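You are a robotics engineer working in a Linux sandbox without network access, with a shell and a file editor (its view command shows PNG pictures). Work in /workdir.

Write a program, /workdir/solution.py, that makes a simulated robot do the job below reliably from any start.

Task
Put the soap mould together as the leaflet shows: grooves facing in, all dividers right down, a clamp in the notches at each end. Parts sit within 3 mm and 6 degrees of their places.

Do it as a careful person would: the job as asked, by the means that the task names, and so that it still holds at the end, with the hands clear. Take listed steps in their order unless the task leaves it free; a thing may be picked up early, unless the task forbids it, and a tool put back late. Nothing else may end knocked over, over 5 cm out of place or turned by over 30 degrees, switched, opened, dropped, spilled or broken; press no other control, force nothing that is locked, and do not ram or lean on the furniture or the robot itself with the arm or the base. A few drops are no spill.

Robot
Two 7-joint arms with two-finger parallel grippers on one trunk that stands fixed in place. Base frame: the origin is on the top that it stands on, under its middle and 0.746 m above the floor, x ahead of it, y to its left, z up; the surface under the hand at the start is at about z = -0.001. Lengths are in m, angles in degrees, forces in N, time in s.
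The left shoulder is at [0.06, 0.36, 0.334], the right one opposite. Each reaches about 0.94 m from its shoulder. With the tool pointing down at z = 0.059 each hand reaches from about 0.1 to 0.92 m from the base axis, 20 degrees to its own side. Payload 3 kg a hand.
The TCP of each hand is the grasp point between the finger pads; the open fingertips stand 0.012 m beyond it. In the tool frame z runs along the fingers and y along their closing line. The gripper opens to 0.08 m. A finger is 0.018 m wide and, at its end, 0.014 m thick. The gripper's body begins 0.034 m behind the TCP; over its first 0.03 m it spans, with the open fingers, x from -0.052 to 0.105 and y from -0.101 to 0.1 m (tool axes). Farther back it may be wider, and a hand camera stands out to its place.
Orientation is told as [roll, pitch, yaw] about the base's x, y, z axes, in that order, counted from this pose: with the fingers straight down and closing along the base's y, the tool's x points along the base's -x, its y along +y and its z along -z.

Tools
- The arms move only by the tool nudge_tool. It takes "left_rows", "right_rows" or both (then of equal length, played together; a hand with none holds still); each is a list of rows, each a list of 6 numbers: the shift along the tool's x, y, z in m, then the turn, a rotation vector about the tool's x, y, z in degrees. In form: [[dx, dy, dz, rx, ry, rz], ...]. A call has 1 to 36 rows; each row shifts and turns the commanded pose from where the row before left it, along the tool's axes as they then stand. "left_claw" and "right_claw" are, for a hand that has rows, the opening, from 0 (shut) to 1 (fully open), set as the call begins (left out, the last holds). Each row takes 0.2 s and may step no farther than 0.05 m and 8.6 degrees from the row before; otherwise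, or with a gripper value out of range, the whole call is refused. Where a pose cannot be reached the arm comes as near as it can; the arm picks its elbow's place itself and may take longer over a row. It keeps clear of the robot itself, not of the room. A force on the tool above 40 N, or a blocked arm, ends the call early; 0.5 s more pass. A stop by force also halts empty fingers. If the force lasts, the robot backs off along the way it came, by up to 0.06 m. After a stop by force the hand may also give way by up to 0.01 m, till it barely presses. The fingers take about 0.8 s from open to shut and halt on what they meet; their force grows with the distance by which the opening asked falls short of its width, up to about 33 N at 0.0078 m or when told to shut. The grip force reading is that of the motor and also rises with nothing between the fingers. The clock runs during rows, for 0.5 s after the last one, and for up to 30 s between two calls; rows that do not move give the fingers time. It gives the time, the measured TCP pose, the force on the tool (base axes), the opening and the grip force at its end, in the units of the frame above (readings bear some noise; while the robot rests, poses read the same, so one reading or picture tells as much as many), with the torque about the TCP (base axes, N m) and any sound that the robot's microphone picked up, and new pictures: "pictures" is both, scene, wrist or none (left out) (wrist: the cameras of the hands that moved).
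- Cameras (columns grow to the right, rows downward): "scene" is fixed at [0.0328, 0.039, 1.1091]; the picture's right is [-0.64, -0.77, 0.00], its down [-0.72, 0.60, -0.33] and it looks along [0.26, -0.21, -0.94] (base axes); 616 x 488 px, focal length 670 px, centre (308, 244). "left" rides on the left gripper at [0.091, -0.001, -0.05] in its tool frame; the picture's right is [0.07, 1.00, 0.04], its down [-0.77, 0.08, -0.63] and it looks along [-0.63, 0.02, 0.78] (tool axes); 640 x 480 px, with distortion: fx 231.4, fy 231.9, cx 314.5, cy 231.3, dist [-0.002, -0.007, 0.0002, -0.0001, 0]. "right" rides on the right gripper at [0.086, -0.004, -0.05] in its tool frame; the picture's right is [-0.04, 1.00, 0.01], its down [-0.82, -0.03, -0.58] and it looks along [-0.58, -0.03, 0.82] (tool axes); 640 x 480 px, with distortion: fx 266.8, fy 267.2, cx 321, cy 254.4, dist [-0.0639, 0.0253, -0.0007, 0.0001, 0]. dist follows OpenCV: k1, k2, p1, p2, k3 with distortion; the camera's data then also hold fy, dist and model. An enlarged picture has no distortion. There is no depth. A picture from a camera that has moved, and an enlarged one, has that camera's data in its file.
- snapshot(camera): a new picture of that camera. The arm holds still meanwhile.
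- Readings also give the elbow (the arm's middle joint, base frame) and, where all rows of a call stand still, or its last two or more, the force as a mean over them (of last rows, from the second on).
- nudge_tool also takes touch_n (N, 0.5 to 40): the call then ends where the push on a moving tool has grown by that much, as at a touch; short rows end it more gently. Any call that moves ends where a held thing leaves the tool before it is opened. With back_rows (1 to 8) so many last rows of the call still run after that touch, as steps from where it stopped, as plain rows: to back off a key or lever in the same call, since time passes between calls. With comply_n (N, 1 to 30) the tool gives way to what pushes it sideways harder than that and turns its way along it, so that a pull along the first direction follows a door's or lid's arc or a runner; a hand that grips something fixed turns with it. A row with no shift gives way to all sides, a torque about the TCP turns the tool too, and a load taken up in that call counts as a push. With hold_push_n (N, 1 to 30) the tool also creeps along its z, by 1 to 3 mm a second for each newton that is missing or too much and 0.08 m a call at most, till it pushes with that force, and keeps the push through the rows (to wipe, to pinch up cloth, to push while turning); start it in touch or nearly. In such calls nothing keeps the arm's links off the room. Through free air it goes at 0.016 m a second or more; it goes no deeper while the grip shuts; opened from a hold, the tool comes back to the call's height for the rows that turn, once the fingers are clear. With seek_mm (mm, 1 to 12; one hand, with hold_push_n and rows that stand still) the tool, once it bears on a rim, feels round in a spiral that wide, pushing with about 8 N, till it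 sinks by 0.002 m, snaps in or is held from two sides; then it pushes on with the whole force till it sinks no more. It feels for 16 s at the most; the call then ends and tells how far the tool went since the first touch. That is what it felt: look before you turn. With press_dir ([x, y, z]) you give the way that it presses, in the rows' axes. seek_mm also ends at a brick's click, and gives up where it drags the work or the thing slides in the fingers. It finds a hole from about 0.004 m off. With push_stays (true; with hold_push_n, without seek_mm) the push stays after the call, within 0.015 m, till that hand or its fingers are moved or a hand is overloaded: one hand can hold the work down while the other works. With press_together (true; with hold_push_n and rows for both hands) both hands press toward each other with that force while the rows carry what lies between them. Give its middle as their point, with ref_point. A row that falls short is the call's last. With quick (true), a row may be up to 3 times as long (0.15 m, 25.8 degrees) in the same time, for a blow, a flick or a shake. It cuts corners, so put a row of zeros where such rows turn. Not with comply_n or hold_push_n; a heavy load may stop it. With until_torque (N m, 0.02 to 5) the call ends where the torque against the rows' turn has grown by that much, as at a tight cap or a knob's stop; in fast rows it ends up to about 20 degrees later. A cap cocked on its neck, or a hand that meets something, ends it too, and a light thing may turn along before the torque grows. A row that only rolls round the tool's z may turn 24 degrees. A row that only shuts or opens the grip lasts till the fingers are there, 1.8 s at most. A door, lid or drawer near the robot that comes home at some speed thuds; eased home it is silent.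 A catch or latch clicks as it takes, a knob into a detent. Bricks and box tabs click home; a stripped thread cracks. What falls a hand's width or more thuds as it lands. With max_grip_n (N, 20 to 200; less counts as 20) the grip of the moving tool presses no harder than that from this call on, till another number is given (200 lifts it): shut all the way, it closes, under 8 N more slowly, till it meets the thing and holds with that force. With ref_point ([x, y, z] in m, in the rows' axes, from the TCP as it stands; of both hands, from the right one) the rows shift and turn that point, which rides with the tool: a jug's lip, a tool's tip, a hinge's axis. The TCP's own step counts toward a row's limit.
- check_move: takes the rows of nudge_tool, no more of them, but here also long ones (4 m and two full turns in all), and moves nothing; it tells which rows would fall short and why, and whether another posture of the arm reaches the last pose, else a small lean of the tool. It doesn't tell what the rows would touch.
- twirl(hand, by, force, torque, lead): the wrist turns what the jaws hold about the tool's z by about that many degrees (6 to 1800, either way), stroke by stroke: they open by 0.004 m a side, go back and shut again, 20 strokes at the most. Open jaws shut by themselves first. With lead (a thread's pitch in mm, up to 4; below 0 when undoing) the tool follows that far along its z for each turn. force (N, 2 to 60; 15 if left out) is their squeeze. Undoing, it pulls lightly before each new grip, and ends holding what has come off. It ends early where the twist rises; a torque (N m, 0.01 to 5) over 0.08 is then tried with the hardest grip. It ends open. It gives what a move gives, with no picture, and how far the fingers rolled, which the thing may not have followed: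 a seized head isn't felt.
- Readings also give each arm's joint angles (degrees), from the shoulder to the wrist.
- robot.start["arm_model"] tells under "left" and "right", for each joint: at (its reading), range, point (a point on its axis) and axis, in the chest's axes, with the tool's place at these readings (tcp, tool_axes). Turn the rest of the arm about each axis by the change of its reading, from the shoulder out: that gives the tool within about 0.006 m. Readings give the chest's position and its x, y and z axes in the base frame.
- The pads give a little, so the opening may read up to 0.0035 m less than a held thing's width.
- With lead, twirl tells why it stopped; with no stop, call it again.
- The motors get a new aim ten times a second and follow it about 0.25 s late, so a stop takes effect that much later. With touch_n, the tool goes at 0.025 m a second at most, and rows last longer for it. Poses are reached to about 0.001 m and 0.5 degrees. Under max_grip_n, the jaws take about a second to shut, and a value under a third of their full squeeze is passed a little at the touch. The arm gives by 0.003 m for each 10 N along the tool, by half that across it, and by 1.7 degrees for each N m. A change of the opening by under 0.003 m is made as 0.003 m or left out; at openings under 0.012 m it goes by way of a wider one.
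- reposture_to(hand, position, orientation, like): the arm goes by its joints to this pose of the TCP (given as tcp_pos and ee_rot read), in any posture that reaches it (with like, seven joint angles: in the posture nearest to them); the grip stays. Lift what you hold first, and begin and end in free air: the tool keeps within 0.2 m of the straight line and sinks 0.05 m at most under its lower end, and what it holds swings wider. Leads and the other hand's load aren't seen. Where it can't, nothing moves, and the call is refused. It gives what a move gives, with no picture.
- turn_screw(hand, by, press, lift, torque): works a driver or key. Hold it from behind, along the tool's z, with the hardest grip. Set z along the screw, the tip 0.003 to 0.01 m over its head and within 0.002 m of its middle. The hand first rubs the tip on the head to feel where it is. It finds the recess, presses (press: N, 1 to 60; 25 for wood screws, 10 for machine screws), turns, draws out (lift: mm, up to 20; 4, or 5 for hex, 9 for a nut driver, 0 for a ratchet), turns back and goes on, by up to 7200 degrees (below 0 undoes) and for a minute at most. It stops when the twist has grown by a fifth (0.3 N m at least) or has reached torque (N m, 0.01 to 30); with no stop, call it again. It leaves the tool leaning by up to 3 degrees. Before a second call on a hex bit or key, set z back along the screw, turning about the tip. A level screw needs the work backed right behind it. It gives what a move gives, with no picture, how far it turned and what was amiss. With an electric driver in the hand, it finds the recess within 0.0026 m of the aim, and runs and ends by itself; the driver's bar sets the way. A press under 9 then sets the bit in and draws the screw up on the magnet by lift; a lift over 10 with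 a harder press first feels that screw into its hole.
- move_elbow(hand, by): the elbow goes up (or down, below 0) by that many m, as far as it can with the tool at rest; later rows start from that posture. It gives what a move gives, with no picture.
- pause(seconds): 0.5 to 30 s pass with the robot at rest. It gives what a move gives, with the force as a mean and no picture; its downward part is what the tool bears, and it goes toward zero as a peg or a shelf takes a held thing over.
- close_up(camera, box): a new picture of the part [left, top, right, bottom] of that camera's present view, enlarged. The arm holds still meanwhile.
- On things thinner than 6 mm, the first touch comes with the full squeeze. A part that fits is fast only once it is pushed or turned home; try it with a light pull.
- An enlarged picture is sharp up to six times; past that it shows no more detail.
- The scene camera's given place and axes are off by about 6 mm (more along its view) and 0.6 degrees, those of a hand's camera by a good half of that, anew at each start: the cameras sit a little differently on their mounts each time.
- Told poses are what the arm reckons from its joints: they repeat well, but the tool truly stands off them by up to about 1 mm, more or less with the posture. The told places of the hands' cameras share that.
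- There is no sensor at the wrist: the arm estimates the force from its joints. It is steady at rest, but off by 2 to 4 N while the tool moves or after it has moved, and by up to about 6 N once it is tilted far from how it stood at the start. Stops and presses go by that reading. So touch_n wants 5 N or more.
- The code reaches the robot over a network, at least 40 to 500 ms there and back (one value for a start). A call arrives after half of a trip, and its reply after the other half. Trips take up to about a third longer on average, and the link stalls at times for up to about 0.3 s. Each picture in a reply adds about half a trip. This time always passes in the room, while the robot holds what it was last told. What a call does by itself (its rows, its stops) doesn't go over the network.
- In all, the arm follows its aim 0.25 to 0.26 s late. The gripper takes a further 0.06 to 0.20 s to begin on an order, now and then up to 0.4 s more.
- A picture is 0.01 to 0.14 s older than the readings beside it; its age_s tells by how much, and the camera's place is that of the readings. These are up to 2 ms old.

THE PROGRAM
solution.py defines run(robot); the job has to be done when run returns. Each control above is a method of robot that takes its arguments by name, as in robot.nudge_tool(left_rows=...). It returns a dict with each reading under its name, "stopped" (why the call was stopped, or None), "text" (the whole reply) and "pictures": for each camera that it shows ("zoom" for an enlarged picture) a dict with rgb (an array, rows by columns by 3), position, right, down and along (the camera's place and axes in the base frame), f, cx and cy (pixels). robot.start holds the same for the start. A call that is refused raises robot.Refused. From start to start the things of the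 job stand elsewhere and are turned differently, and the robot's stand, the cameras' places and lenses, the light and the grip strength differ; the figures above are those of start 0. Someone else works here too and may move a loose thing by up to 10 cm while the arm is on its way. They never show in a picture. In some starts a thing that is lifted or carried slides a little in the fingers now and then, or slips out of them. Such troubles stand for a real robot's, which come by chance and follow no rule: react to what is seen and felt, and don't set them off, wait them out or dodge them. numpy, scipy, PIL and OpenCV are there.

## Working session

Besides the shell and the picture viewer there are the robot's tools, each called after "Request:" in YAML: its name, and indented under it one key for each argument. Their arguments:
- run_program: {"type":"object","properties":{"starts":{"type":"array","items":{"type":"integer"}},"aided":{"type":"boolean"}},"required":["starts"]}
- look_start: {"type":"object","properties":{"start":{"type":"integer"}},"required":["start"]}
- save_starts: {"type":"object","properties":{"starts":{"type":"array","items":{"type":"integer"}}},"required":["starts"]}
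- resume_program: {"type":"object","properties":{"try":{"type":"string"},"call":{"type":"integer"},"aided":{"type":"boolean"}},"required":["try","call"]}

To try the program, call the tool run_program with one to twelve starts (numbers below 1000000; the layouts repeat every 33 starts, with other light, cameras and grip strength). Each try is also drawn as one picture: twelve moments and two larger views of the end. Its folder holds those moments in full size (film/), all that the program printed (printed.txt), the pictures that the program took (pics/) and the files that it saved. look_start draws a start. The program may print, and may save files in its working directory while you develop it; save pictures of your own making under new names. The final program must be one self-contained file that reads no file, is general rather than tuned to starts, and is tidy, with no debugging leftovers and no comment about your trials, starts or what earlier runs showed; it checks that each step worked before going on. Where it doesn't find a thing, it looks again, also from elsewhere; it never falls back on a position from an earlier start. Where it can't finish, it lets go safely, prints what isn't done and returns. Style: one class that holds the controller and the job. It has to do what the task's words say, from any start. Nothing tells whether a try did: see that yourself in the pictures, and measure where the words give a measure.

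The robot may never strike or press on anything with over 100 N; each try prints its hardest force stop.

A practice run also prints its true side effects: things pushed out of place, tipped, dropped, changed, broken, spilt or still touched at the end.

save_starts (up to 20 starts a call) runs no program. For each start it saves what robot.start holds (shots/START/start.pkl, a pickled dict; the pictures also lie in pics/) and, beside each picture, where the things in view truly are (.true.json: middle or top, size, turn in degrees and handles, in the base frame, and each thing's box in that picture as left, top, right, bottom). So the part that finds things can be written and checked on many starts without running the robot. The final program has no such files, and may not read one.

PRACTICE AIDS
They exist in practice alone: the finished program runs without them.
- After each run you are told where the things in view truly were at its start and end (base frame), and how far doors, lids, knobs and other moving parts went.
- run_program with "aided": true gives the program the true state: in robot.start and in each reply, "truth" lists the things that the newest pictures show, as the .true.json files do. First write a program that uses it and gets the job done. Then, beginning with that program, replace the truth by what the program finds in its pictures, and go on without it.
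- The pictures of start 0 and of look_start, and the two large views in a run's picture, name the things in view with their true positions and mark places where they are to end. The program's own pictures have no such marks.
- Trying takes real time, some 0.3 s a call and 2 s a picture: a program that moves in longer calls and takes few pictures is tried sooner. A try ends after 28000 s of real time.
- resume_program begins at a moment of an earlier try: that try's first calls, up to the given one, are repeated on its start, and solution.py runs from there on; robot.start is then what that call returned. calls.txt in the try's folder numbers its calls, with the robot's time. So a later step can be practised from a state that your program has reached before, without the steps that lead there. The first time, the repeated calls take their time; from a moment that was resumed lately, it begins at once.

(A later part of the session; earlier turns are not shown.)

View /workdir/dev/m0.png

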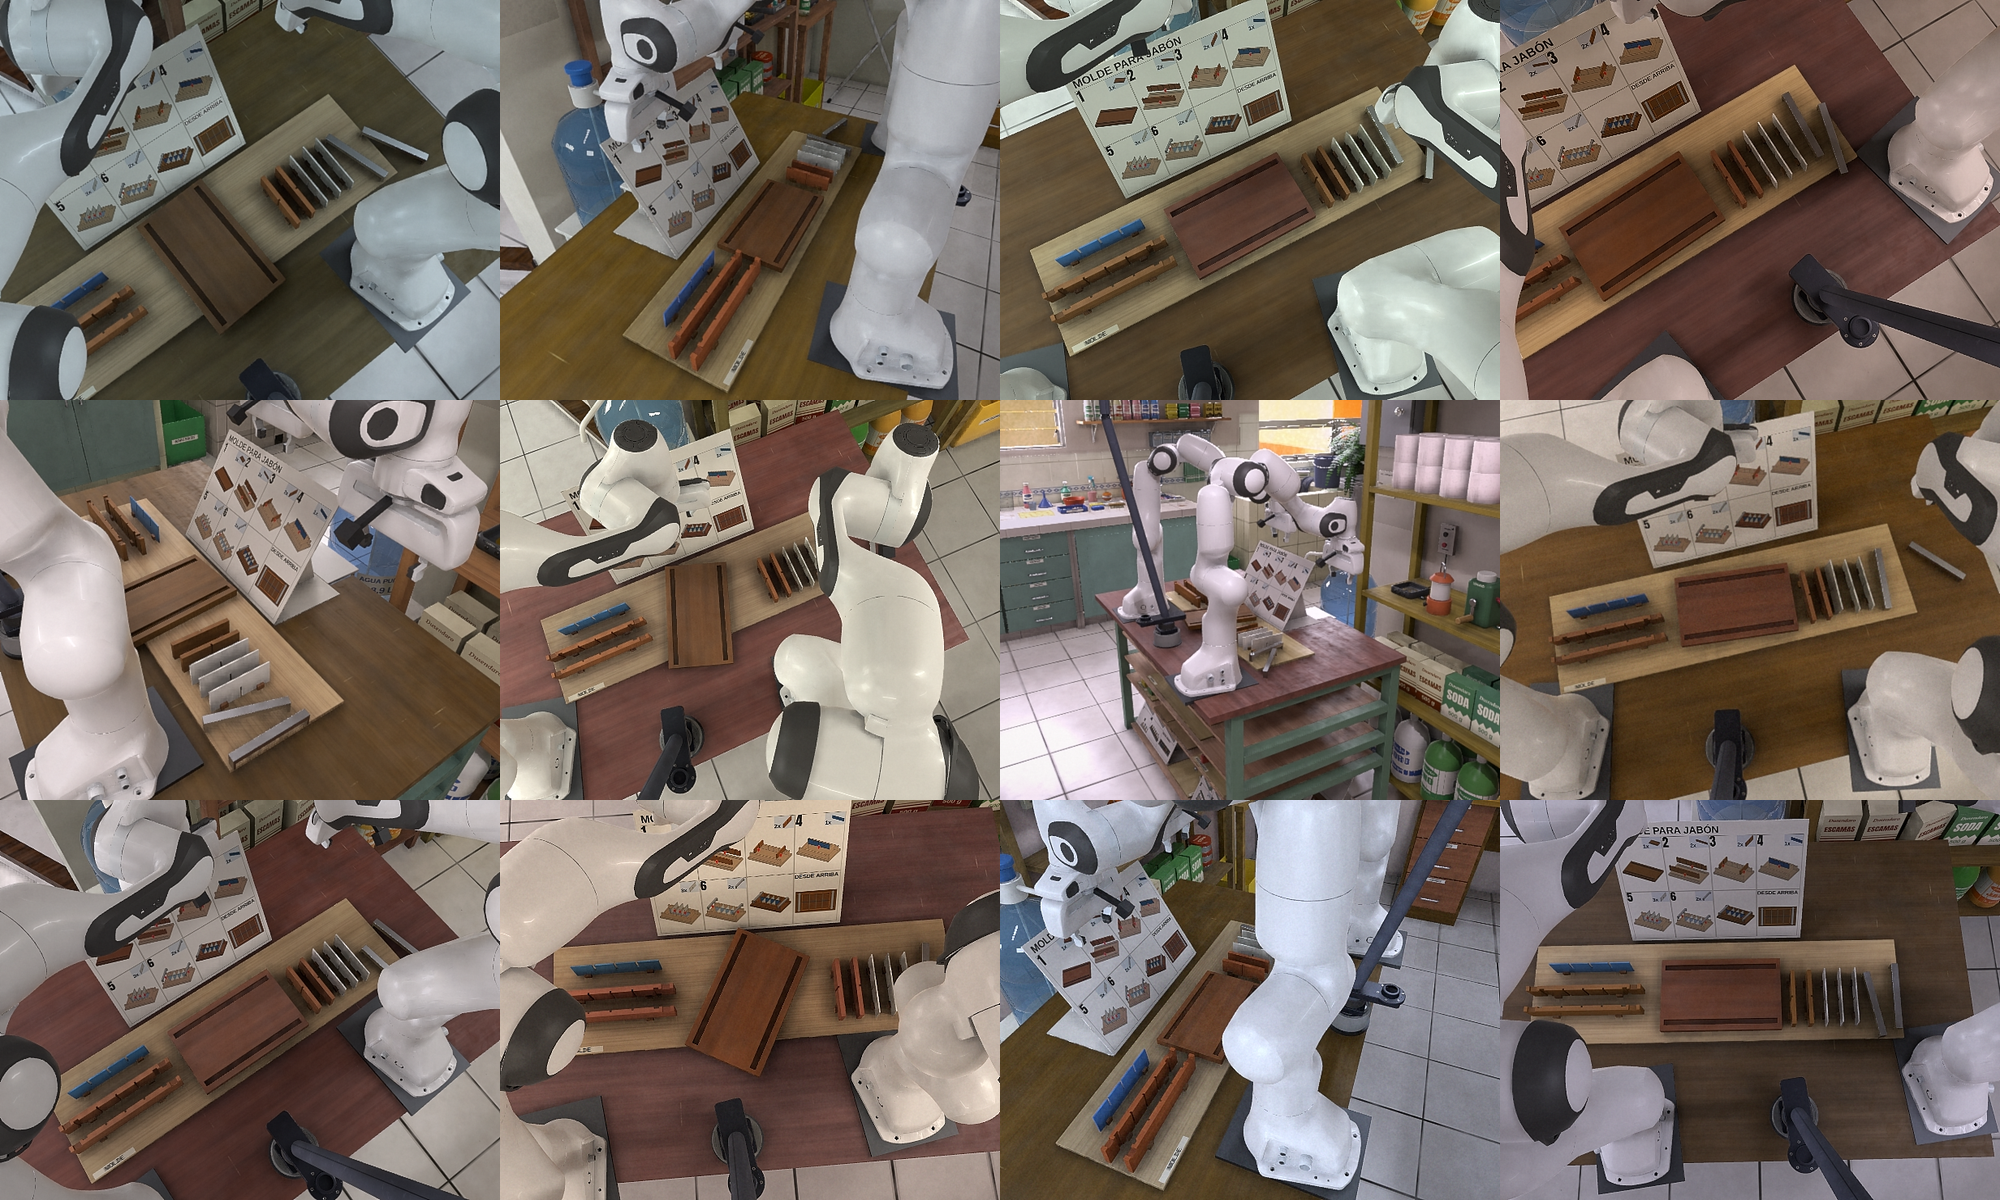

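```bash
cd /workdir && cat > dev/truth.py <<'E'
import json,pickle,numpy as np
def load(s):
    T={}
    for c in ['scene','left','right']:
        for t in json.load(open(f'shots/{s}/pics/000_{c}.true.json'))['things']:
            T[(t['name'],tuple(t.get('centre',t.get('top',[]))))]=t
    return [T[k] for k in sorted(T)]
if __name__=='__main__':
  for s in range(33):
    d=pickle.load(open(f'shots/{s}/start.pkl','rb'))
    T=load(s)
    B=[t for t in T if t['name']=='mould parts board'][0]
    sc=B['size'][0]/0.878
    a=np.radians(B['yaw']);R=np.array([[np.cos(a),np.sin(a)],[-np.sin(a),np.cos(a)]])
    out=[]
    short={'cross divider':'X','end wall':'E','long divider':'D','long wall':'W','mould clamp':'C','mould leaflet':'L','soap mould base':'B'}
    for t in T:
        if t['name'] in short:
            p=R@(np.array(t['centre'][:2])-B['centre'][:2])/sc*1000
            out.append(f"{short[t['name']]}({p[0]:.0f},{p[1]:.0f},{(t['yaw']-B['yaw']+180)%360-180:.0f},t{t['tilt']})")
    print(s,B['centre'][:2],B['yaw'],B['foot_top_z'][0],f'{sc:.3f}',' '.join(out))
E
python3 dev/truth.py
```

```text
0 [0.33, -0.086] -93.0 -0.001 1.000 X(326,-32,90,t4) X(291,-32,90,t4) X(256,-32,90,t4) E(220,-32,-90,t0) E(181,-31,90,t0) D(-292,57,0,t4) W(-303,-47,0,t0) W(-302,1,-180,t0) C(469,-74,29,t4) C(380,-46,-164,t0) L(2,231,0,t0) B(-1,-30,93,t1)
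1 [0.327, 0.126] -98.0 -0.001 0.952 X(329,-32,90,t4) X(294,-32,90,t4) X(259,-31,90,t4) E(220,-32,-90,t0) E(180,-31,90,t0) D(-292,53,0,t5) W(-302,-47,0,t0) W(-303,2,-1,t0) C(499,-12,-102,t4) C(386,-26,-8,t0) L(2,243,0,t0) B(-11,-14,0,t0)
2 [0.345, -0.147] -77.0 -0.003 0.994 X(256,-28,90,t4) X(291,-28,90,t4) X(326,-27,90,t4) E(180,-28,90,t0) E(220,-28,-90,t0) D(-292,53,0,t4) W(-302,-51,0,t0) W(-302,-2,-180,t0) C(453,-74,143,t0) C(373,-0,175,t0) L(-2,235,0,t0) B(-4,-16,2,t0)
3 [0.354, 0.145] -101.0 -0.007 0.994 X(326,-31,90,t4) X(291,-32,90,t4) X(255,-31,90,t4) E(219,-31,-90,t0) E(180,-31,90,t0) D(-293,57,0,t4) W(-303,-48,0,t0) W(-302,1,-180,t0) C(410,-68,-15,t4) C(371,-13,175,t0) L(1,233,0,t0) B(-12,-17,3,t0)
4 [0.32, -0.044] -91.0 -0.009 1.017 X(326,-32,90,t4) X(291,-31,90,t4) X(255,-31,90,t4) E(219,-31,-90,t0) E(179,-30,90,t0) D(-293,58,0,t4) W(-303,-46,0,t0) W(-303,3,-180,t0) C(374,-50,162,t0) C(433,-44,0,t0) L(1,228,0,t0) B(16,-36,-85,t1)
5 [0.349, -0.112] -77.0 -0.006 0.986 X(256,-31,90,t4) X(292,-31,90,t4) X(326,-31,90,t4) E(180,-30,90,t0) E(220,-31,-90,t0) D(-293,57,0,t4) W(-302,-47,0,t0) W(-302,2,-180,t0) C(388,-93,174,t4) C(504,-57,-25,t180) L(1,235,0,t0) B(-31,-39,71,t1)
6 [0.294, 0.078] -87.0 -0.003 1.015 X(256,-30,90,t4) X(291,-30,90,t4) X(320,-10,88,t11) E(180,-30,90,t0) E(219,-30,-90,t0) D(-292,57,0,t4) W(-302,-47,0,t0) W(-303,1,-180,t0) C(435,-70,-135,t4) C(365,-40,11,t0) L(1,229,0,t0) B(-35,-29,-102,t1)
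7 [0.324, -0.016] -79.0 -0.009 0.968 X(291,-31,90,t5) X(248,-23,87,t7) X(325,-32,90,t5) E(180,-31,-91,t0) E(219,-31,-90,t0) D(-292,58,0,t5) W(-303,-46,0,t0) W(-303,2,-180,t0) C(374,-27,172,t0) C(524,-11,-139,t0) L(42,243,1,t0) B(7,-4,-5,t0)
8 [0.312, -0.069] -93.0 -0.008 1.015 X(326,-27,90,t4) X(291,-27,90,t4) X(256,-28,90,t4) E(220,-28,-90,t0) E(180,-28,90,t0) D(-293,54,0,t4) W(-302,-50,0,t0) W(-303,-1,-180,t0) C(384,-96,10,t4) C(464,-52,11,t0) L(-1,229,0,t0) B(0,-20,0,t0)
9 [0.311, -0.114] -100.0 -0.008 1.015 X(326,-27,90,t4) X(291,-28,90,t4) X(256,-28,90,t4) E(220,-28,-90,t0) E(181,-28,90,t0) D(-293,52,0,t4) W(-302,-51,0,t0) W(-303,-3,-180,t0) C(452,-66,65,t4) C(370,-15,-9,t0) L(-2,228,0,t0) B(-15,-36,63,t0)
10 [0.332, 0.119] -90.0 -0.009 0.959 X(325,-31,90,t4) X(291,-30,90,t4) X(255,-30,90,t4) E(219,-30,-90,t0) E(180,-30,90,t0) D(-292,56,0,t4) W(-302,-48,0,t0) W(-302,1,-180,t0) C(373,-16,171,t0) L(14,248,0,t0) B(-0,-20,0,t0)
11 [0.315, 0.137] -97.0 -0.004 1.010 X(326,-31,90,t4) X(291,-31,90,t4) X(256,-30,90,t4) E(219,-30,-90,t0) E(180,-31,90,t0) D(-292,56,0,t4) W(-302,-48,0,t0) W(-302,1,-180,t0) C(370,-47,-170,t0) C(423,-29,178,t0) L(1,228,0,t0) B(12,-14,0,t0)
12 [0.319, 0.093] -91.0 -0.007 0.953 X(326,-31,90,t4) X(255,-30,90,t4) X(284,-14,87,t8) E(219,-31,89,t0) E(180,-30,90,t0) D(-293,55,0,t4) W(-302,-46,0,t0) W(-299,13,-173,t0) C(461,-76,-40,t0) C(362,-5,-172,t0) L(1,243,0,t0) B(-1,-19,0,t0)
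13 [0.298, -0.052] -98.0 -0.009 0.946 X(325,-30,90,t4) X(290,-30,90,t4) X(256,-29,90,t4) E(219,-30,-90,t0) E(180,-29,90,t0) D(-293,57,0,t4) W(-303,-47,0,t0) W(-303,1,-180,t0) C(490,-21,-131,t4) C(381,-28,-164,t0) L(3,246,-1,t0) B(-66,-43,93,t1)
14 [0.335, 0.059] -82.0 -0.005 0.950 X(256,-29,90,t4) X(292,-28,90,t4) X(327,-29,90,t4) E(181,-29,90,t0) E(220,-29,-90,t0) D(-293,54,0,t4) W(-303,-50,0,t0) W(-287,20,177,t0) C(383,-27,-168,t0) C(458,-17,37,t4) L(-1,244,0,t0) B(5,-16,3,t0)Traceback (most recent call last):
  File "/workdir/dev/truth.py", line 12, in <module>
    B=[t for t in T if t['name']=='mould parts board'][0]
      ~~~~~~~~~~~~~~~~~~~~~~~~~~~~~~~~~~~~~~~~~~~~~~~~^^^
IndexError: list index out of range
```

View /workdir/dev/m1.png

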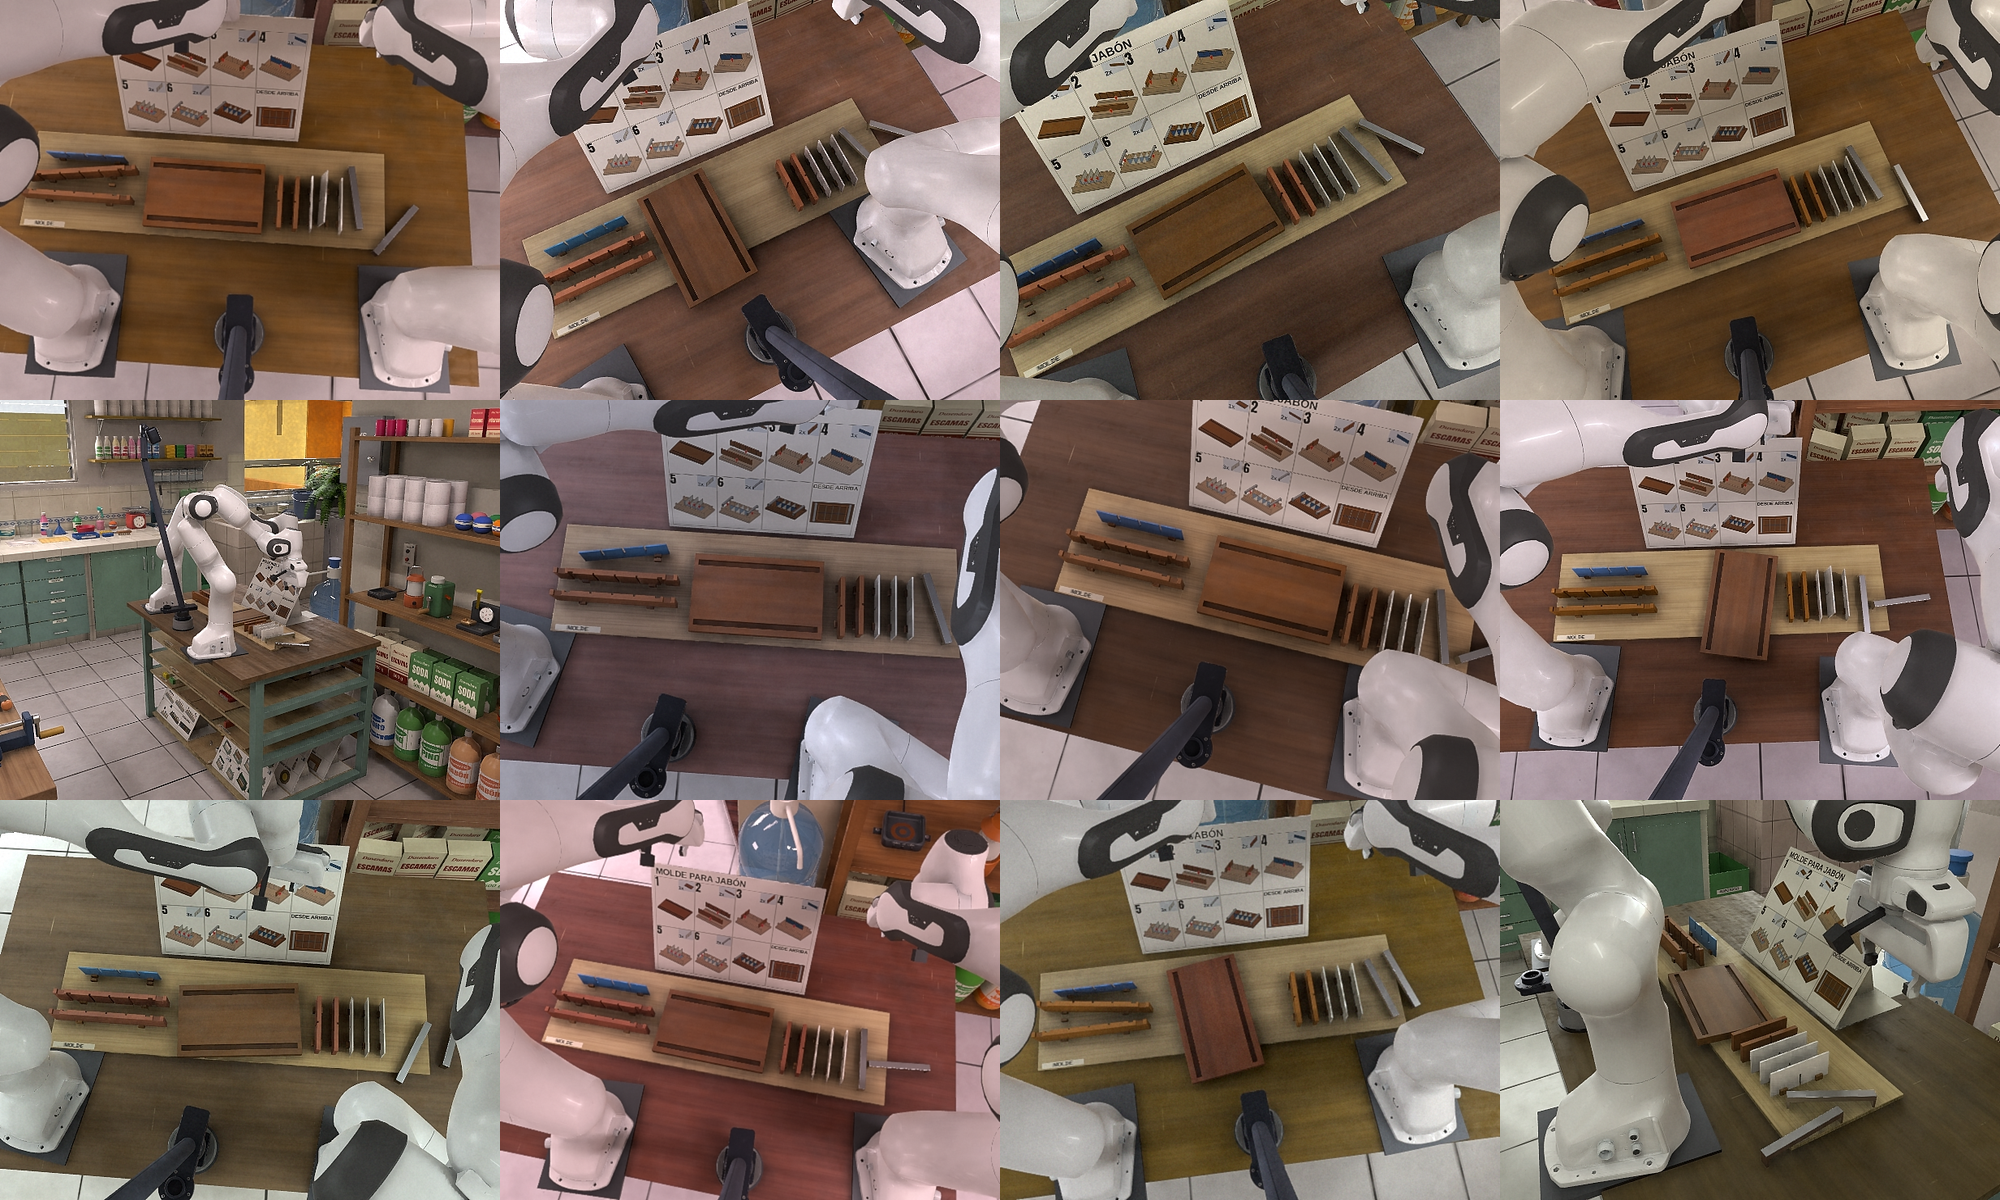

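```bash
cd /workdir && sed -i "s/    B=\[t for t in T if t\['name'\]=='mould parts board'\]\[0\]/    B=[t for t in T if t['name']=='mould parts board']\n    if not B: print(s,[(t['name'],t.get('centre'),t.get('yaw'),t.get('tilt')) for t in T]); continue\n    B=B[0]/" dev/truth.py && python3 dev/truth.py | tail -18; python3 - <<'E'
import pickle
for s in range(33):
    d=pickle.load(open(f'/workdir/shots/{s}/start.pkl','rb'))
    P=d['pictures']
    import numpy as np
    print(s,d['left_tcp_pos'],d['right_tcp_pos'],d['left_ee_rot'][2],d['right_ee_rot'][2],P['scene']['position'],P['scene']['f'],P['left']['f'],P['right']['f'],np.round(P['left']['position']-d['left_tcp_pos'],3),np.round(P['left']['along'],2),np.round(P['right']['along'],2))
E
```

```text
15 [('carboy pump', [0.946, 0.032, 0.261], None, None), ('cross divider', [0.324, -0.252, 0.033], 9.0, 4), ('cross divider', [0.329, -0.284, 0.033], 9.0, 4), ('cross divider', [0.334, -0.317, 0.033], 9.0, 4), ('end wall', [0.313, -0.181, 0.029], 9.0, 0), ('end wall', [0.318, -0.217, 0.029], -171.0, 0), ('long divider', [0.32, 0.274, 0.033], -81.0, 4), ('long wall', [0.225, 0.269, 0.032], -81.0, 0), ('long wall', [0.27, 0.276, 0.032], -81.0, 0), ('mould clamp', [0.287, -0.441, 0.017], 103.0, 4), ('mould clamp', [0.355, -0.347, 0.022], 107.0, 0), ('mould leaflet', [0.549, 0.014, 0.132], -80.0, 0), ('soap mould base', [0.306, -0.025, 0.018], -82.0, 0)]
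16 [0.315, -0.013] -82.0 -0.005 1.018 X(257,-28,90,t4) X(292,-28,90,t4) X(326,-27,90,t4) E(181,-28,90,t0) E(220,-28,-90,t0) W(-302,-51,0,t0) W(-302,-2,-180,t0) C(369,-15,174,t0) C(474,-27,-33,t4) L(-1,227,0,t0) B(17,-25,-89,t1)
17 [0.348, -0.09] -78.0 -0.007 1.006 X(255,-28,90,t4) X(291,-27,90,t4) X(326,-27,90,t4) E(181,-34,91,t0) E(220,-27,-90,t0) D(-294,52,10,t3) W(-302,-51,0,t0) W(-303,-3,-180,t0) C(384,-20,17,t0) C(495,-36,174,t0) L(-2,230,0,t0) B(-0,-19,0,t0)
18 [0.273, -0.062] -91.0 -0.007 0.995 X(326,-28,90,t4) X(291,-29,90,t4) X(256,-29,90,t4) E(220,-29,-90,t0) E(180,-29,91,t0) D(-292,55,0,t4) W(-302,-49,0,t0) W(-302,-0,-180,t0) C(478,-29,-60,t4) C(369,-8,-168,t0) L(-0,233,0,t0) B(13,-11,0,t0)
19 [0.32, 0.007] -85.0 -0.007 1.011 X(255,-30,90,t4) X(326,-30,90,t4) X(285,-21,90,t9) E(180,-30,90,t0) E(220,-30,-90,t0) D(-293,57,0,t4) W(-303,-47,0,t0) W(-303,2,-180,t0) C(375,-54,-180,t4) C(474,-49,-83,t4) L(1,229,0,t0) B(49,-38,-99,t1)
20 [0.328, -0.024] -80.0 -0.005 1.008 X(255,-31,90,t4) X(291,-31,90,t4) X(326,-31,90,t4) E(180,-31,90,t0) E(219,-31,-90,t0) D(-293,64,-1,t5) W(-303,-47,0,t0) W(-303,1,-180,t0) C(398,-79,-27,t4) C(493,-33,162,t0) L(1,229,0,t0) B(-3,-28,5,t0)
21 [('cross divider', [0.282, -0.225, 0.027], -3.0, 4), ('cross divider', [0.284, -0.189, 0.027], -3.0, 4), ('cross divider', [0.286, -0.154, 0.027], -3.0, 4), ('end wall', [0.288, -0.118, 0.022], 177.0, 0), ('end wall', [0.291, -0.078, 0.022], -3.0, 0), ('long divider', [0.403, 0.392, 0.027], -93.0, 4), ('long wall', [0.299, 0.408, 0.026], -93.0, 0), ('long wall', [0.348, 0.405, 0.026], 87.0, 0), ('mould clamp', [0.281, -0.363, 0.01], -176.0, 4), ('mould clamp', [0.287, -0.273, 0.015], 89.0, 0), ('mould leaflet', [0.562, 0.088, 0.123], -93.0, 0), ('rechargeable lantern', [0.84, -0.54, 0.225], -122.0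, 0), ('soap mould base', [0.317, 0.108, 0.011], -94.0, 0)]
22 [0.316, 0.033] -94.0 -0.008 0.989 X(326,-30,90,t4) X(290,-29,90,t4) X(256,-30,90,t4) E(219,-29,-90,t0) E(179,-29,90,t0) D(-293,53,0,t4) W(-303,-49,0,t0) W(-294,9,-8,t0) C(388,-26,-164,t0) C(443,-5,-161,t4) L(30,242,0,t0) B(-18,-45,98,t1)
23 [0.323, -0.055] -83.0 -0.006 0.969 X(255,-29,90,t4) X(291,-29,90,t4) X(326,-30,90,t4) E(180,-29,90,t0) E(219,-29,-90,t0) D(-292,57,0,t4) W(-303,-47,0,t0) W(-302,2,-180,t0) C(434,-97,-177,t4) C(395,-12,-28,t0) L(0,239,0,t0) B(8,-43,-9,t0)
24 [0.317, -0.002] -81.0 -0.005 0.974 X(255,-30,90,t4) X(291,-31,89,t3) X(326,-31,90,t4) E(180,-30,90,t0) E(219,-30,-90,t0) D(-293,57,0,t4) W(-303,-48,0,t0) W(-302,1,-180,t0) C(426,-79,8,t4) C(370,-42,-4,t0) L(0,238,0,t0) B(15,-9,-2,t0)
25 [0.339, -0.014] -79.0 -0.009 1.008 X(256,-31,90,t4) X(291,-31,90,t4) X(326,-32,90,t4) E(180,-31,90,t0) E(219,-31,-90,t0) D(-292,58,0,t4) W(-303,-46,0,t0) W(-303,2,179,t0) C(378,-41,12,t0) C(434,-12,169,t4) L(2,230,0,t0) B(17,-22,-1,t0)
26 [0.341, -0.136] -80.0 0.0 1.002 X(258,-27,90,t0) X(294,-28,90,t4) X(329,-28,90,t4) E(181,-28,-89,t0) E(219,-27,-90,t0) D(-306,59,-4,t0) W(-303,-50,0,t0) W(-303,-0,-180,t0) C(479,-60,-119,t4) C(378,-38,170,t0) L(-2,231,0,t0) B(-0,-19,0,t0)
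27 [0.34, 0.174] -100.0 -0.002 0.994 X(326,-26,90,t4) X(292,-26,90,t4) X(256,-27,90,t4) E(220,-28,-90,t0) E(180,-27,90,t0) D(-293,51,0,t0) W(-297,-30,-1,t0) W(-302,-2,-180,t0) C(358,-41,3,t0) C(458,-1,40,t4) L(19,239,0,t0) B(0,-19,0,t0)
28 [0.309, 0.028] -86.0 -0.008 0.989 X(332,-41,82,t0) X(255,-31,90,t4) X(291,-31,90,t4) E(180,-30,90,t0) E(220,-31,-90,t0) D(-292,58,0,t4) W(-302,3,-180,t0) C(459,-76,-75,t4) C(367,-12,172,t0) L(2,235,0,t0) B(3,-35,-65,t0)
29 [0.33, 0.043] -85.0 -0.008 0.987 X(256,-29,90,t4) X(290,-29,90,t4) X(326,-31,90,t4) E(219,-29,-90,t0) E(158,-19,86,t0) D(-293,57,0,t4) W(-303,-48,0,t0) W(-303,1,-180,t0) C(476,-80,68,t4) C(383,-30,-2,t0) L(0,235,0,t0) B(-8,-7,0,t0)
30 [0.309, 0.053] -84.0 -0.009 0.973 X(255,-29,90,t4) X(291,-28,90,t4) X(326,-29,90,t4) E(180,-28,90,t0) E(219,-28,-90,t0) D(-283,48,5,t0) W(-303,-49,0,t0) W(-306,9,-172,t0) C(384,-27,169,t0) C(486,-20,-84,t4) L(-1,239,0,t0) B(12,-5,1,t0)
31 [0.324, 0.064] -86.0 -0.007 0.998 X(256,-30,90,t4) X(291,-30,90,t4) X(326,-30,90,t4) E(181,-30,90,t0) E(220,-30,-90,t0) D(-293,55,0,t4) W(-302,-49,0,t0) W(-302,0,-180,t0) C(369,-25,-180,t0) C(439,-14,36,t4) L(0,232,0,t0) B(-13,-34,-76,t1)
32 [0.343, -0.048] -81.0 -0.007 0.992 X(256,-30,90,t4) X(291,-30,90,t4) X(327,-30,90,t4) E(181,-30,90,t0) E(220,-30,-90,t0) D(-292,56,0,t4) W(-302,-47,0,t0) W(-302,2,-180,t0) C(361,-48,2,t0) C(467,-35,41,t4) L(1,234,0,t0) B(8,-14,-10,t0)
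0 [0.5856, -0.1036, 0.3369] [0.4584, -0.4912, 0.2971] 0.0 0.0 [0.0328 0.039  1.1091] 670.4 231.4 266.8 [-0.09  -0.002  0.05 ] [ 0.63  0.02 -0.77] [ 0.58 -0.03 -0.82]
1 [0.5667, 0.22, 0.2626] [0.5621, -0.1908, 0.2709] -0.1 0.0 [0.1312 0.8372 0.707 ] 496.9 261.8 210.6 [-0.09   0.005  0.049] [ 0.6  -0.07 -0.79] [ 0.59  0.04 -0.81]
2 [0.6043, -0.0337, 0.3198] [0.3444, -0.4943, 0.2629] 0.0 0.1 [-0.024  -0.0748  1.0764] 633.9 267.3 241.9 [-0.087  0.002  0.05 ] [ 0.55 -0.05 -0.83] [ 0.61  0.06 -0.79]
3 [0.4884, 0.3016, 0.317] [0.512, -0.1187, 0.3038] 0.1 0.2 [0.0469 0.1516 1.0849] 670.4 243.0 233.8 [-0.093  0.003  0.049] [ 0.59 -0.05 -0.81] [ 0.51  0.06 -0.86]
4 [0.5646, -0.0833, 0.3218] [0.4596, -0.4899, 0.3173] -0.1 -0.1 [-0.0087 -0.8043  0.6952] 555.0 268.9 236.6 [-0.086 -0.005  0.05 ] [ 0.6   0.05 -0.8 ] [ 0.63 -0.01 -0.78]
5 [0.4788, -0.0793, 0.2593] [0.3623, -0.4938, 0.3] 0.0 0.1 [ 0.028  -0.1757  1.1158] 513.7 250.1 233.5 [-0.09   0.003  0.052] [ 0.61 -0.06 -0.79] [ 0.53 -0.03 -0.85]
6 [0.5516, 0.0904, 0.3263] [0.567, -0.3188, 0.264] 0.1 0.1 [-0.603  -1.8563  0.88  ] 670.4 224.8 214.8 [-0.087 -0.005  0.047] [ 0.51  0.05 -0.86] [ 0.57 -0.06 -0.82]
7 [0.516, 0.0249, 0.287] [0.4408, -0.462, 0.2693] 0.1 0.1 [ 0.0036 -0.0392  1.1072] 595.8 225.5 299.9 [-0.086  0.002  0.048] [ 0.62  0.07 -0.78] [ 0.52 -0.01 -0.85]
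8 [0.5219, -0.0953, 0.2973] [0.4371, -0.464, 0.2757] -0.1 -0.1 [-0.0047  0.1257  1.0828] 581.0 257.4 227.2 [-0.092  0.001  0.052] [ 0.53 -0.05 -0.85] [ 0.52 -0.06 -0.85]
9 [0.552, -0.0919, 0.2951] [0.0692, -0.7797, 0.3264] 0.0 0.0 [-0.0088 -0.0198  1.1689] 670.4 240.3 222.4 [-0.083  0.001  0.048] [ 0.61 -0.06 -0.79] [ 0.57 -0.07 -0.82]
10 [0.548, 0.1922, 0.2433] [0.596, -0.2671, 0.2504] 0.0 0.0 [-0.0281  0.7811  0.7358] 514.7 279.7 267.9 [-0.089 -0.006  0.052] [ 0.5  -0.01 -0.87] [ 0.57 -0.05 -0.82]
11 [0.5287, 0.3071, 0.3371] [0.6146, -0.2769, 0.2689] 0.1 0.1 [-0.0151  0.1035  1.0995] 579.9 219.5 304.6 [-0.09   0.003  0.047] [ 0.52  0.04 -0.85] [ 0.53 -0.   -0.85]
12 [0.5816, 0.1245, 0.2522] [0.52, -0.2954, 0.2833] 0.0 0.0 [-0.0023 -0.0177  1.0781] 585.1 236.9 272.7 [-0.091 -0.001  0.052] [ 0.49  0.07 -0.87] [ 0.56  0.06 -0.82]
13 [0.5304, -0.0064, 0.3276] [0.3513, -0.453, 0.3484] 0.0 0.0 [-0.0239  0.0801  1.0675] 613.1 225.2 262.2 [-0.091 -0.006  0.052] [ 0.57  0.05 -0.82] [ 0.55  0.02 -0.83]
14 [0.594, 0.1506, 0.3163] [0.5194, -0.3593, 0.2932] 0.0 0.0 [0.009  0.0748 1.054 ] 670.4 238.1 223.8 [-0.089 -0.006  0.047] [ 0.62  0.06 -0.78] [ 0.5   0.01 -0.87]
15 [0.6135, -0.0292, 0.3502] [0.4361, -0.4853, 0.3328] 0.0 0.0 [-0.0023 -0.0136  1.0978] 584.9 209.6 230.5 [-0.086  0.005  0.05 ] [ 0.63  0.01 -0.78] [ 0.51  0.02 -0.86]
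16 [0.5609, -0.0781, 0.2671] [0.3967, -0.4005, 0.2516] 0.0 0.0 [-0.8229 -2.5272  0.9413] 670.4 238.2 210.6 [-0.095 -0.002  0.052] [ 0.53 -0.   -0.85] [ 0.61  0.03 -0.8 ]
17 [0.6171, -0.0839, 0.3011] [0.4255, -0.4821, 0.3555] 0.0 0.0 [ 0.0413 -0.1589  1.1228] 647.6 261.7 236.3 [-0.092 -0.004  0.051] [ 0.5  -0.07 -0.86] [ 0.57  0.04 -0.82]
18 [0.552, -0.0102, 0.3217] [0.3835, -0.3959, 0.2666] 0.0 0.0 [-0.0343 -0.1089  1.0974] 665.0 225.0 248.9 [-0.086  0.002  0.048] [ 0.52 -0.01 -0.86] [ 0.58 -0.01 -0.81]
19 [0.5578, -0.042, 0.3312] [0.4264, -0.5166, 0.3558] 0.0 0.3 [-0.0356 -0.0871  1.0985] 523.2 251.0 234.5 [-0.089  0.002  0.051] [ 0.59  0.04 -0.8 ] [ 0.5   0.05 -0.87]
20 [0.5119, -0.043, 0.2796] [0.3595, -0.518, 0.2853] 0.0 0.1 [-0.0231 -0.1385  1.0991] 593.7 257.6 245.9 [-0.088  0.001  0.05 ] [ 0.5  -0.02 -0.86] [ 0.62 -0.04 -0.79]
21 [0.6357, 0.2589, 0.2982] [0.5146, -0.3128, 0.2456] -0.1 -0.1 [-0.042  -0.0204  1.0664] 528.9 258.6 226.3 [-0.091  0.     0.052] [ 0.52  0.06 -0.86] [ 0.55 -0.04 -0.84]
22 [0.5544, 0.0769, 0.3161] [0.4425, -0.3429, 0.317] 0.0 0.0 [-0.0452  0.0158  1.0586] 564.5 226.2 215.3 [-0.091  0.002  0.049] [ 0.57  0.03 -0.82] [ 0.51 -0.05 -0.86]
23 [0.5515, -0.0967, 0.3255] [0.4144, -0.4551, 0.2595] 0.0 0.0 [ 0.0205 -0.9015  0.5745] 569.6 223.5 249.9 [-0.09  -0.006  0.051] [ 0.56 -0.06 -0.83] [ 0.5   0.04 -0.87]
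24 [0.6168, 0.0068, 0.3352] [0.3796, -0.4533, 0.3112] 0.0 0.0 [ 0.173  -0.9442  0.3896] 624.4 218.6 240.3 [-0.09   0.005  0.05 ] [ 0.62 -0.02 -0.78] [ 0.49  0.04 -0.87]
25 [0.5904, -0.026, 0.2733] [0.421, -0.4613, 0.2795] 0.0 0.0 [ 0.0235 -1.2098  0.605 ] 670.4 261.8 241.6 [-0.085  0.001  0.047] [ 0.52  0.03 -0.86] [ 0.56 -0.04 -0.83]
26 [0.5334, -0.038, 0.3271] [0.4096, -0.5366, 0.3352] 0.0 0.0 [-0.1755  0.3376  0.8357] 597.0 269.2 263.7 [-0.089  0.     0.052] [ 0.61 -0.01 -0.79] [ 0.53  0.05 -0.85]
27 [0.4996, 0.2909, 0.2513] [0.5688, -0.1313, 0.3156] 0.0 -0.1 [-0.0417  0.0498  1.0569] 525.8 230.4 232.3 [-0.083 -0.007  0.048] [ 0.57  0.02 -0.82] [ 0.51  0.02 -0.86]
28 [0.6035, -0.0177, 0.2778] [0.4918, -0.4129, 0.3408] -0.1 -0.1 [-0.052  -0.8877  0.3949] 644.0 228.0 262.0 [-0.092  0.001  0.05 ] [ 0.62 -0.01 -0.79] [ 0.6   0.06 -0.8 ]
29 [0.6107, 0.0957, 0.3401] [0.5335, -0.3992, 0.2519] 0.1 0.0 [-0.0015 -0.0413  1.0956] 527.9 214.5 251.7 [-0.088  0.002  0.051] [ 0.56  0.06 -0.83] [ 0.58  0.05 -0.81]
30 [0.6246, 0.0545, 0.2735] [0.4296, -0.3591, 0.3314] 0.0 0.0 [0.0147 0.0568 1.0864] 670.4 205.4 226.4 [-0.085 -0.002  0.047] [ 0.57 -0.06 -0.82] [ 0.63  0.03 -0.78]
31 [0.5568, 0.0574, 0.3365] [0.5627, -0.3614, 0.2571] 0.0 0.0 [-0.015  -0.1415  1.0544] 554.3 221.7 232.8 [-0.086 -0.003  0.051] [ 0.58 -0.06 -0.81] [ 0.55  0.01 -0.83]
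32 [0.4841, -0.026, 0.3285] [0.3595, -0.3973, 0.294] -0.1 0.0 [-0.033   0.0525  1.0764] 668.8 227.9 240.6 [-0.089  0.003  0.049] [ 0.51  0.01 -0.86] [ 0.62 -0.04 -0.78]
```

View /workdir/dev/m2.png

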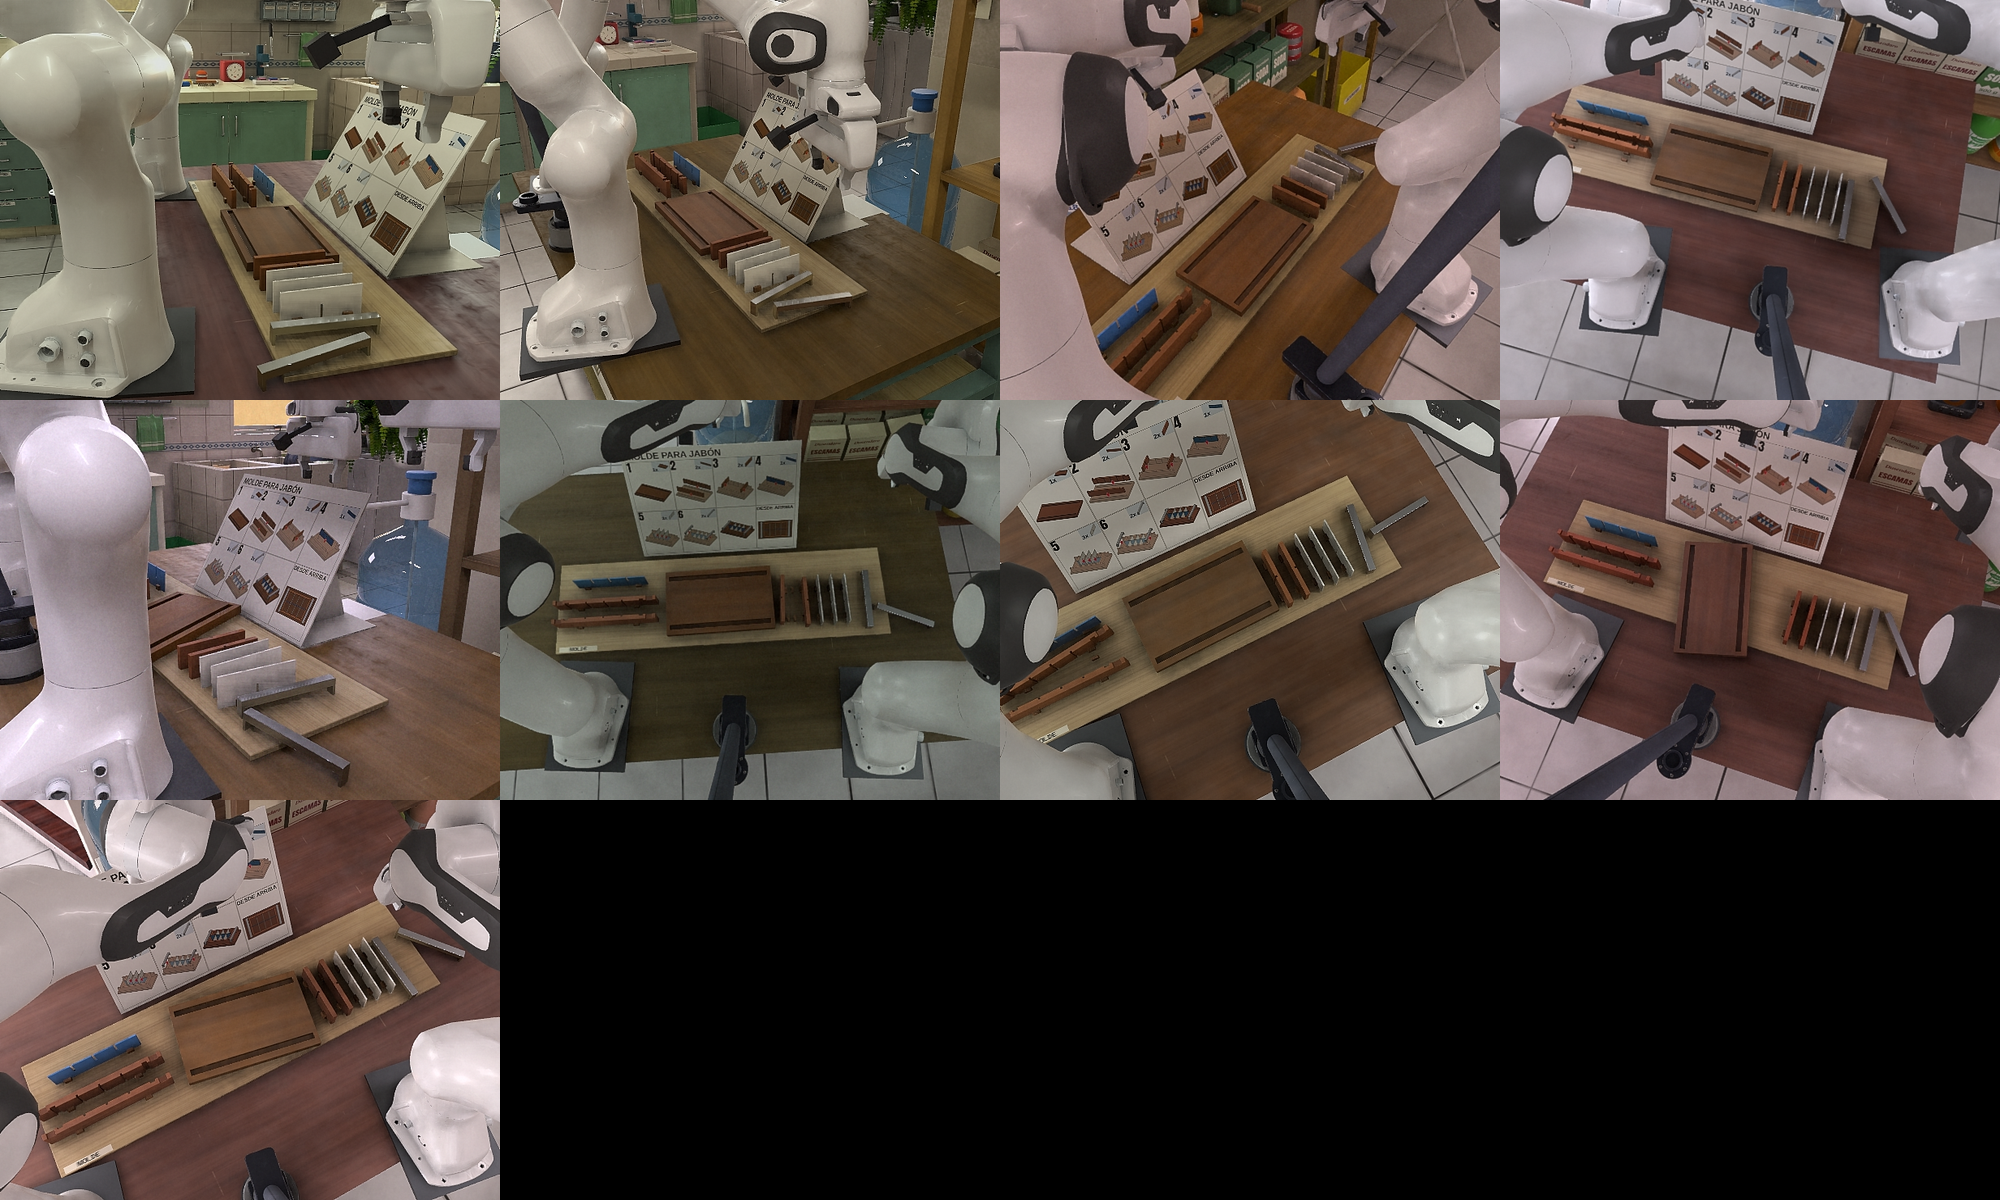

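```bash
cd /workdir && cat > dev/base.py <<'E'
import numpy as np, pickle, time
from scipy.spatial.transform import Rotation as Rot
R0=np.diag([-1.,1,-1])
def ori(yaw=0,pitch=0,roll=0):
    return Rot.from_euler('xyz',[roll,pitch,yaw],degrees=True).as_matrix()@R0
class Ctl:
    def __init__(s,robot):
        s.r=robot; s.last=robot.start; s.n=0; s.log=[]
        s.cmd={h:s.pose(h) for h in('left','right')}
    def pose(s,h):
        r=s.last[h+'_ee_rot']
        return np.array(s.last[h+'_tcp_pos']),ori(r[2],r[1],r[0])
    def rows(s,h,p,R,step=0.04,ang=8):
        p0,Ra=s.cmd[h]; p=np.array(p,float)
        rv=Rot.from_matrix(Ra.T@R).as_rotvec()
        n=int(max(1,np.ceil(np.linalg.norm(p-p0)/step),np.ceil(np.degrees(np.linalg.norm(rv))/ang)))
        out=[]
        for i in range(n):
            Ri=Ra@Rot.from_rotvec(rv*i/n).as_matrix()
            out.append([float(x) for x in np.r_[Ri.T@(p-p0)/n,np.degrees(rv)/n]])
        return out
    def move(s,h,p,R,claw=None,still=0,step=0.04,**kw):
        rows=s.rows(h,p,R,step)+[[0.]*6]*still
        a={h+'_rows':rows}
        if claw is not None: a[h+'_claw']=claw
        s.last=s.r.nudge_tool(**a,**kw)
        s.cmd[h]=(np.array(p,float),R)
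        q,Q=s.pose(h)
        print('move',h,np.round(p,4),'err',np.round((q-p)*1000,1),np.round(np.degrees(Rot.from_matrix(Q@R.T).as_rotvec()),2),'F',s.last[h+'_ft_force'],'w',s.last[h+'_gripper_width'],s.last['stopped'],s.last[h+'_joint angles'],'t',s.last['clock'])
        if s.last['stopped']: s.cmd[h]=(q,Q)
        return s.last
    def snap(s,h,box=None,tag=''):
        t=time.time()
        r=s.r.snapshot(camera=h) if box is None else s.r.close_up(camera=h,box=[int(b) for b in box])
        pic=list(r['pictures'].values())[0]
        s.log.append(dict(tag=tag,hand=h,box=box,pic=pic,pose=s.pose(h) if h!='scene' else None,truth=r.get('truth')))
        print('pic',len(s.log)-1,tag,box,{k:(v.shape if k=='rgb' else v) for k,v in pic.items()},[k for k in r if k not in('pictures','text')][:4],round(time.time()-t,2))
        return pic
    def save(s):
        pickle.dump(s.log,open('log.pkl','wb'))
E
cat dev/base.py > solution.py; cat >> solution.py <<'E'
def run(robot):
    c=Ctl(robot)
    c.snap('scene',[80,0,400,250],'leaf')
    print(robot.snapshot(camera='scene')['text'])
    c.move('left',[0.45,-0.09,0.36],ori(13))
    print(c.last['text'])
    c.move('left',[0.40,-0.12,0.25],ori(13,-20))
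    c.snap('left',None,'leaf')
    for b in ([100,60,340,240],[300,60,540,240],[100,200,340,380],[300,200,540,380]):
        c.snap('left',b,'leaf')
    c.move('left',[0.26,0.14,0.12],ori(13))
    c.snap('left',None,'walls')
    c.snap('left',[100,60,340,240],'walls')
    c.snap('left',[300,60,540,240],'walls')
    c.move('left',[0.28,0.10,0.12],ori(-77))
    c.snap('left',None,'walls')
    c.snap('left',[200,0,440,180],'walls')
    c.snap('left',[200,150,440,330],'walls')
    c.move('left',[0.33,-0.1,0.12],ori(-77))
    c.snap('left',None,'base')
    c.snap('left',[100,0,340,180],'base')
    c.move('left',[0.33,0.25,0.25],ori(0))
    c.move('right',[0.37,-0.38,0.12],ori(13))
    c.snap('right',None,'ends')
    c.snap('right',[100,100,340,280],'ends')
    c.snap('right',[300,100,540,280],'ends')
    c.move('right',[0.38,-0.45,0.12],ori(103))
    c.snap('right',None,'ends')
    c.snap('right',[180,100,460,310],'ends')
    c.move('right',[0.40,-0.60,0.07],ori(103))
    c.snap('right',None,'ends')
    c.snap('right',[180,100,460,310],'ends')
    c.save()
E
```

```text
(no output)
```

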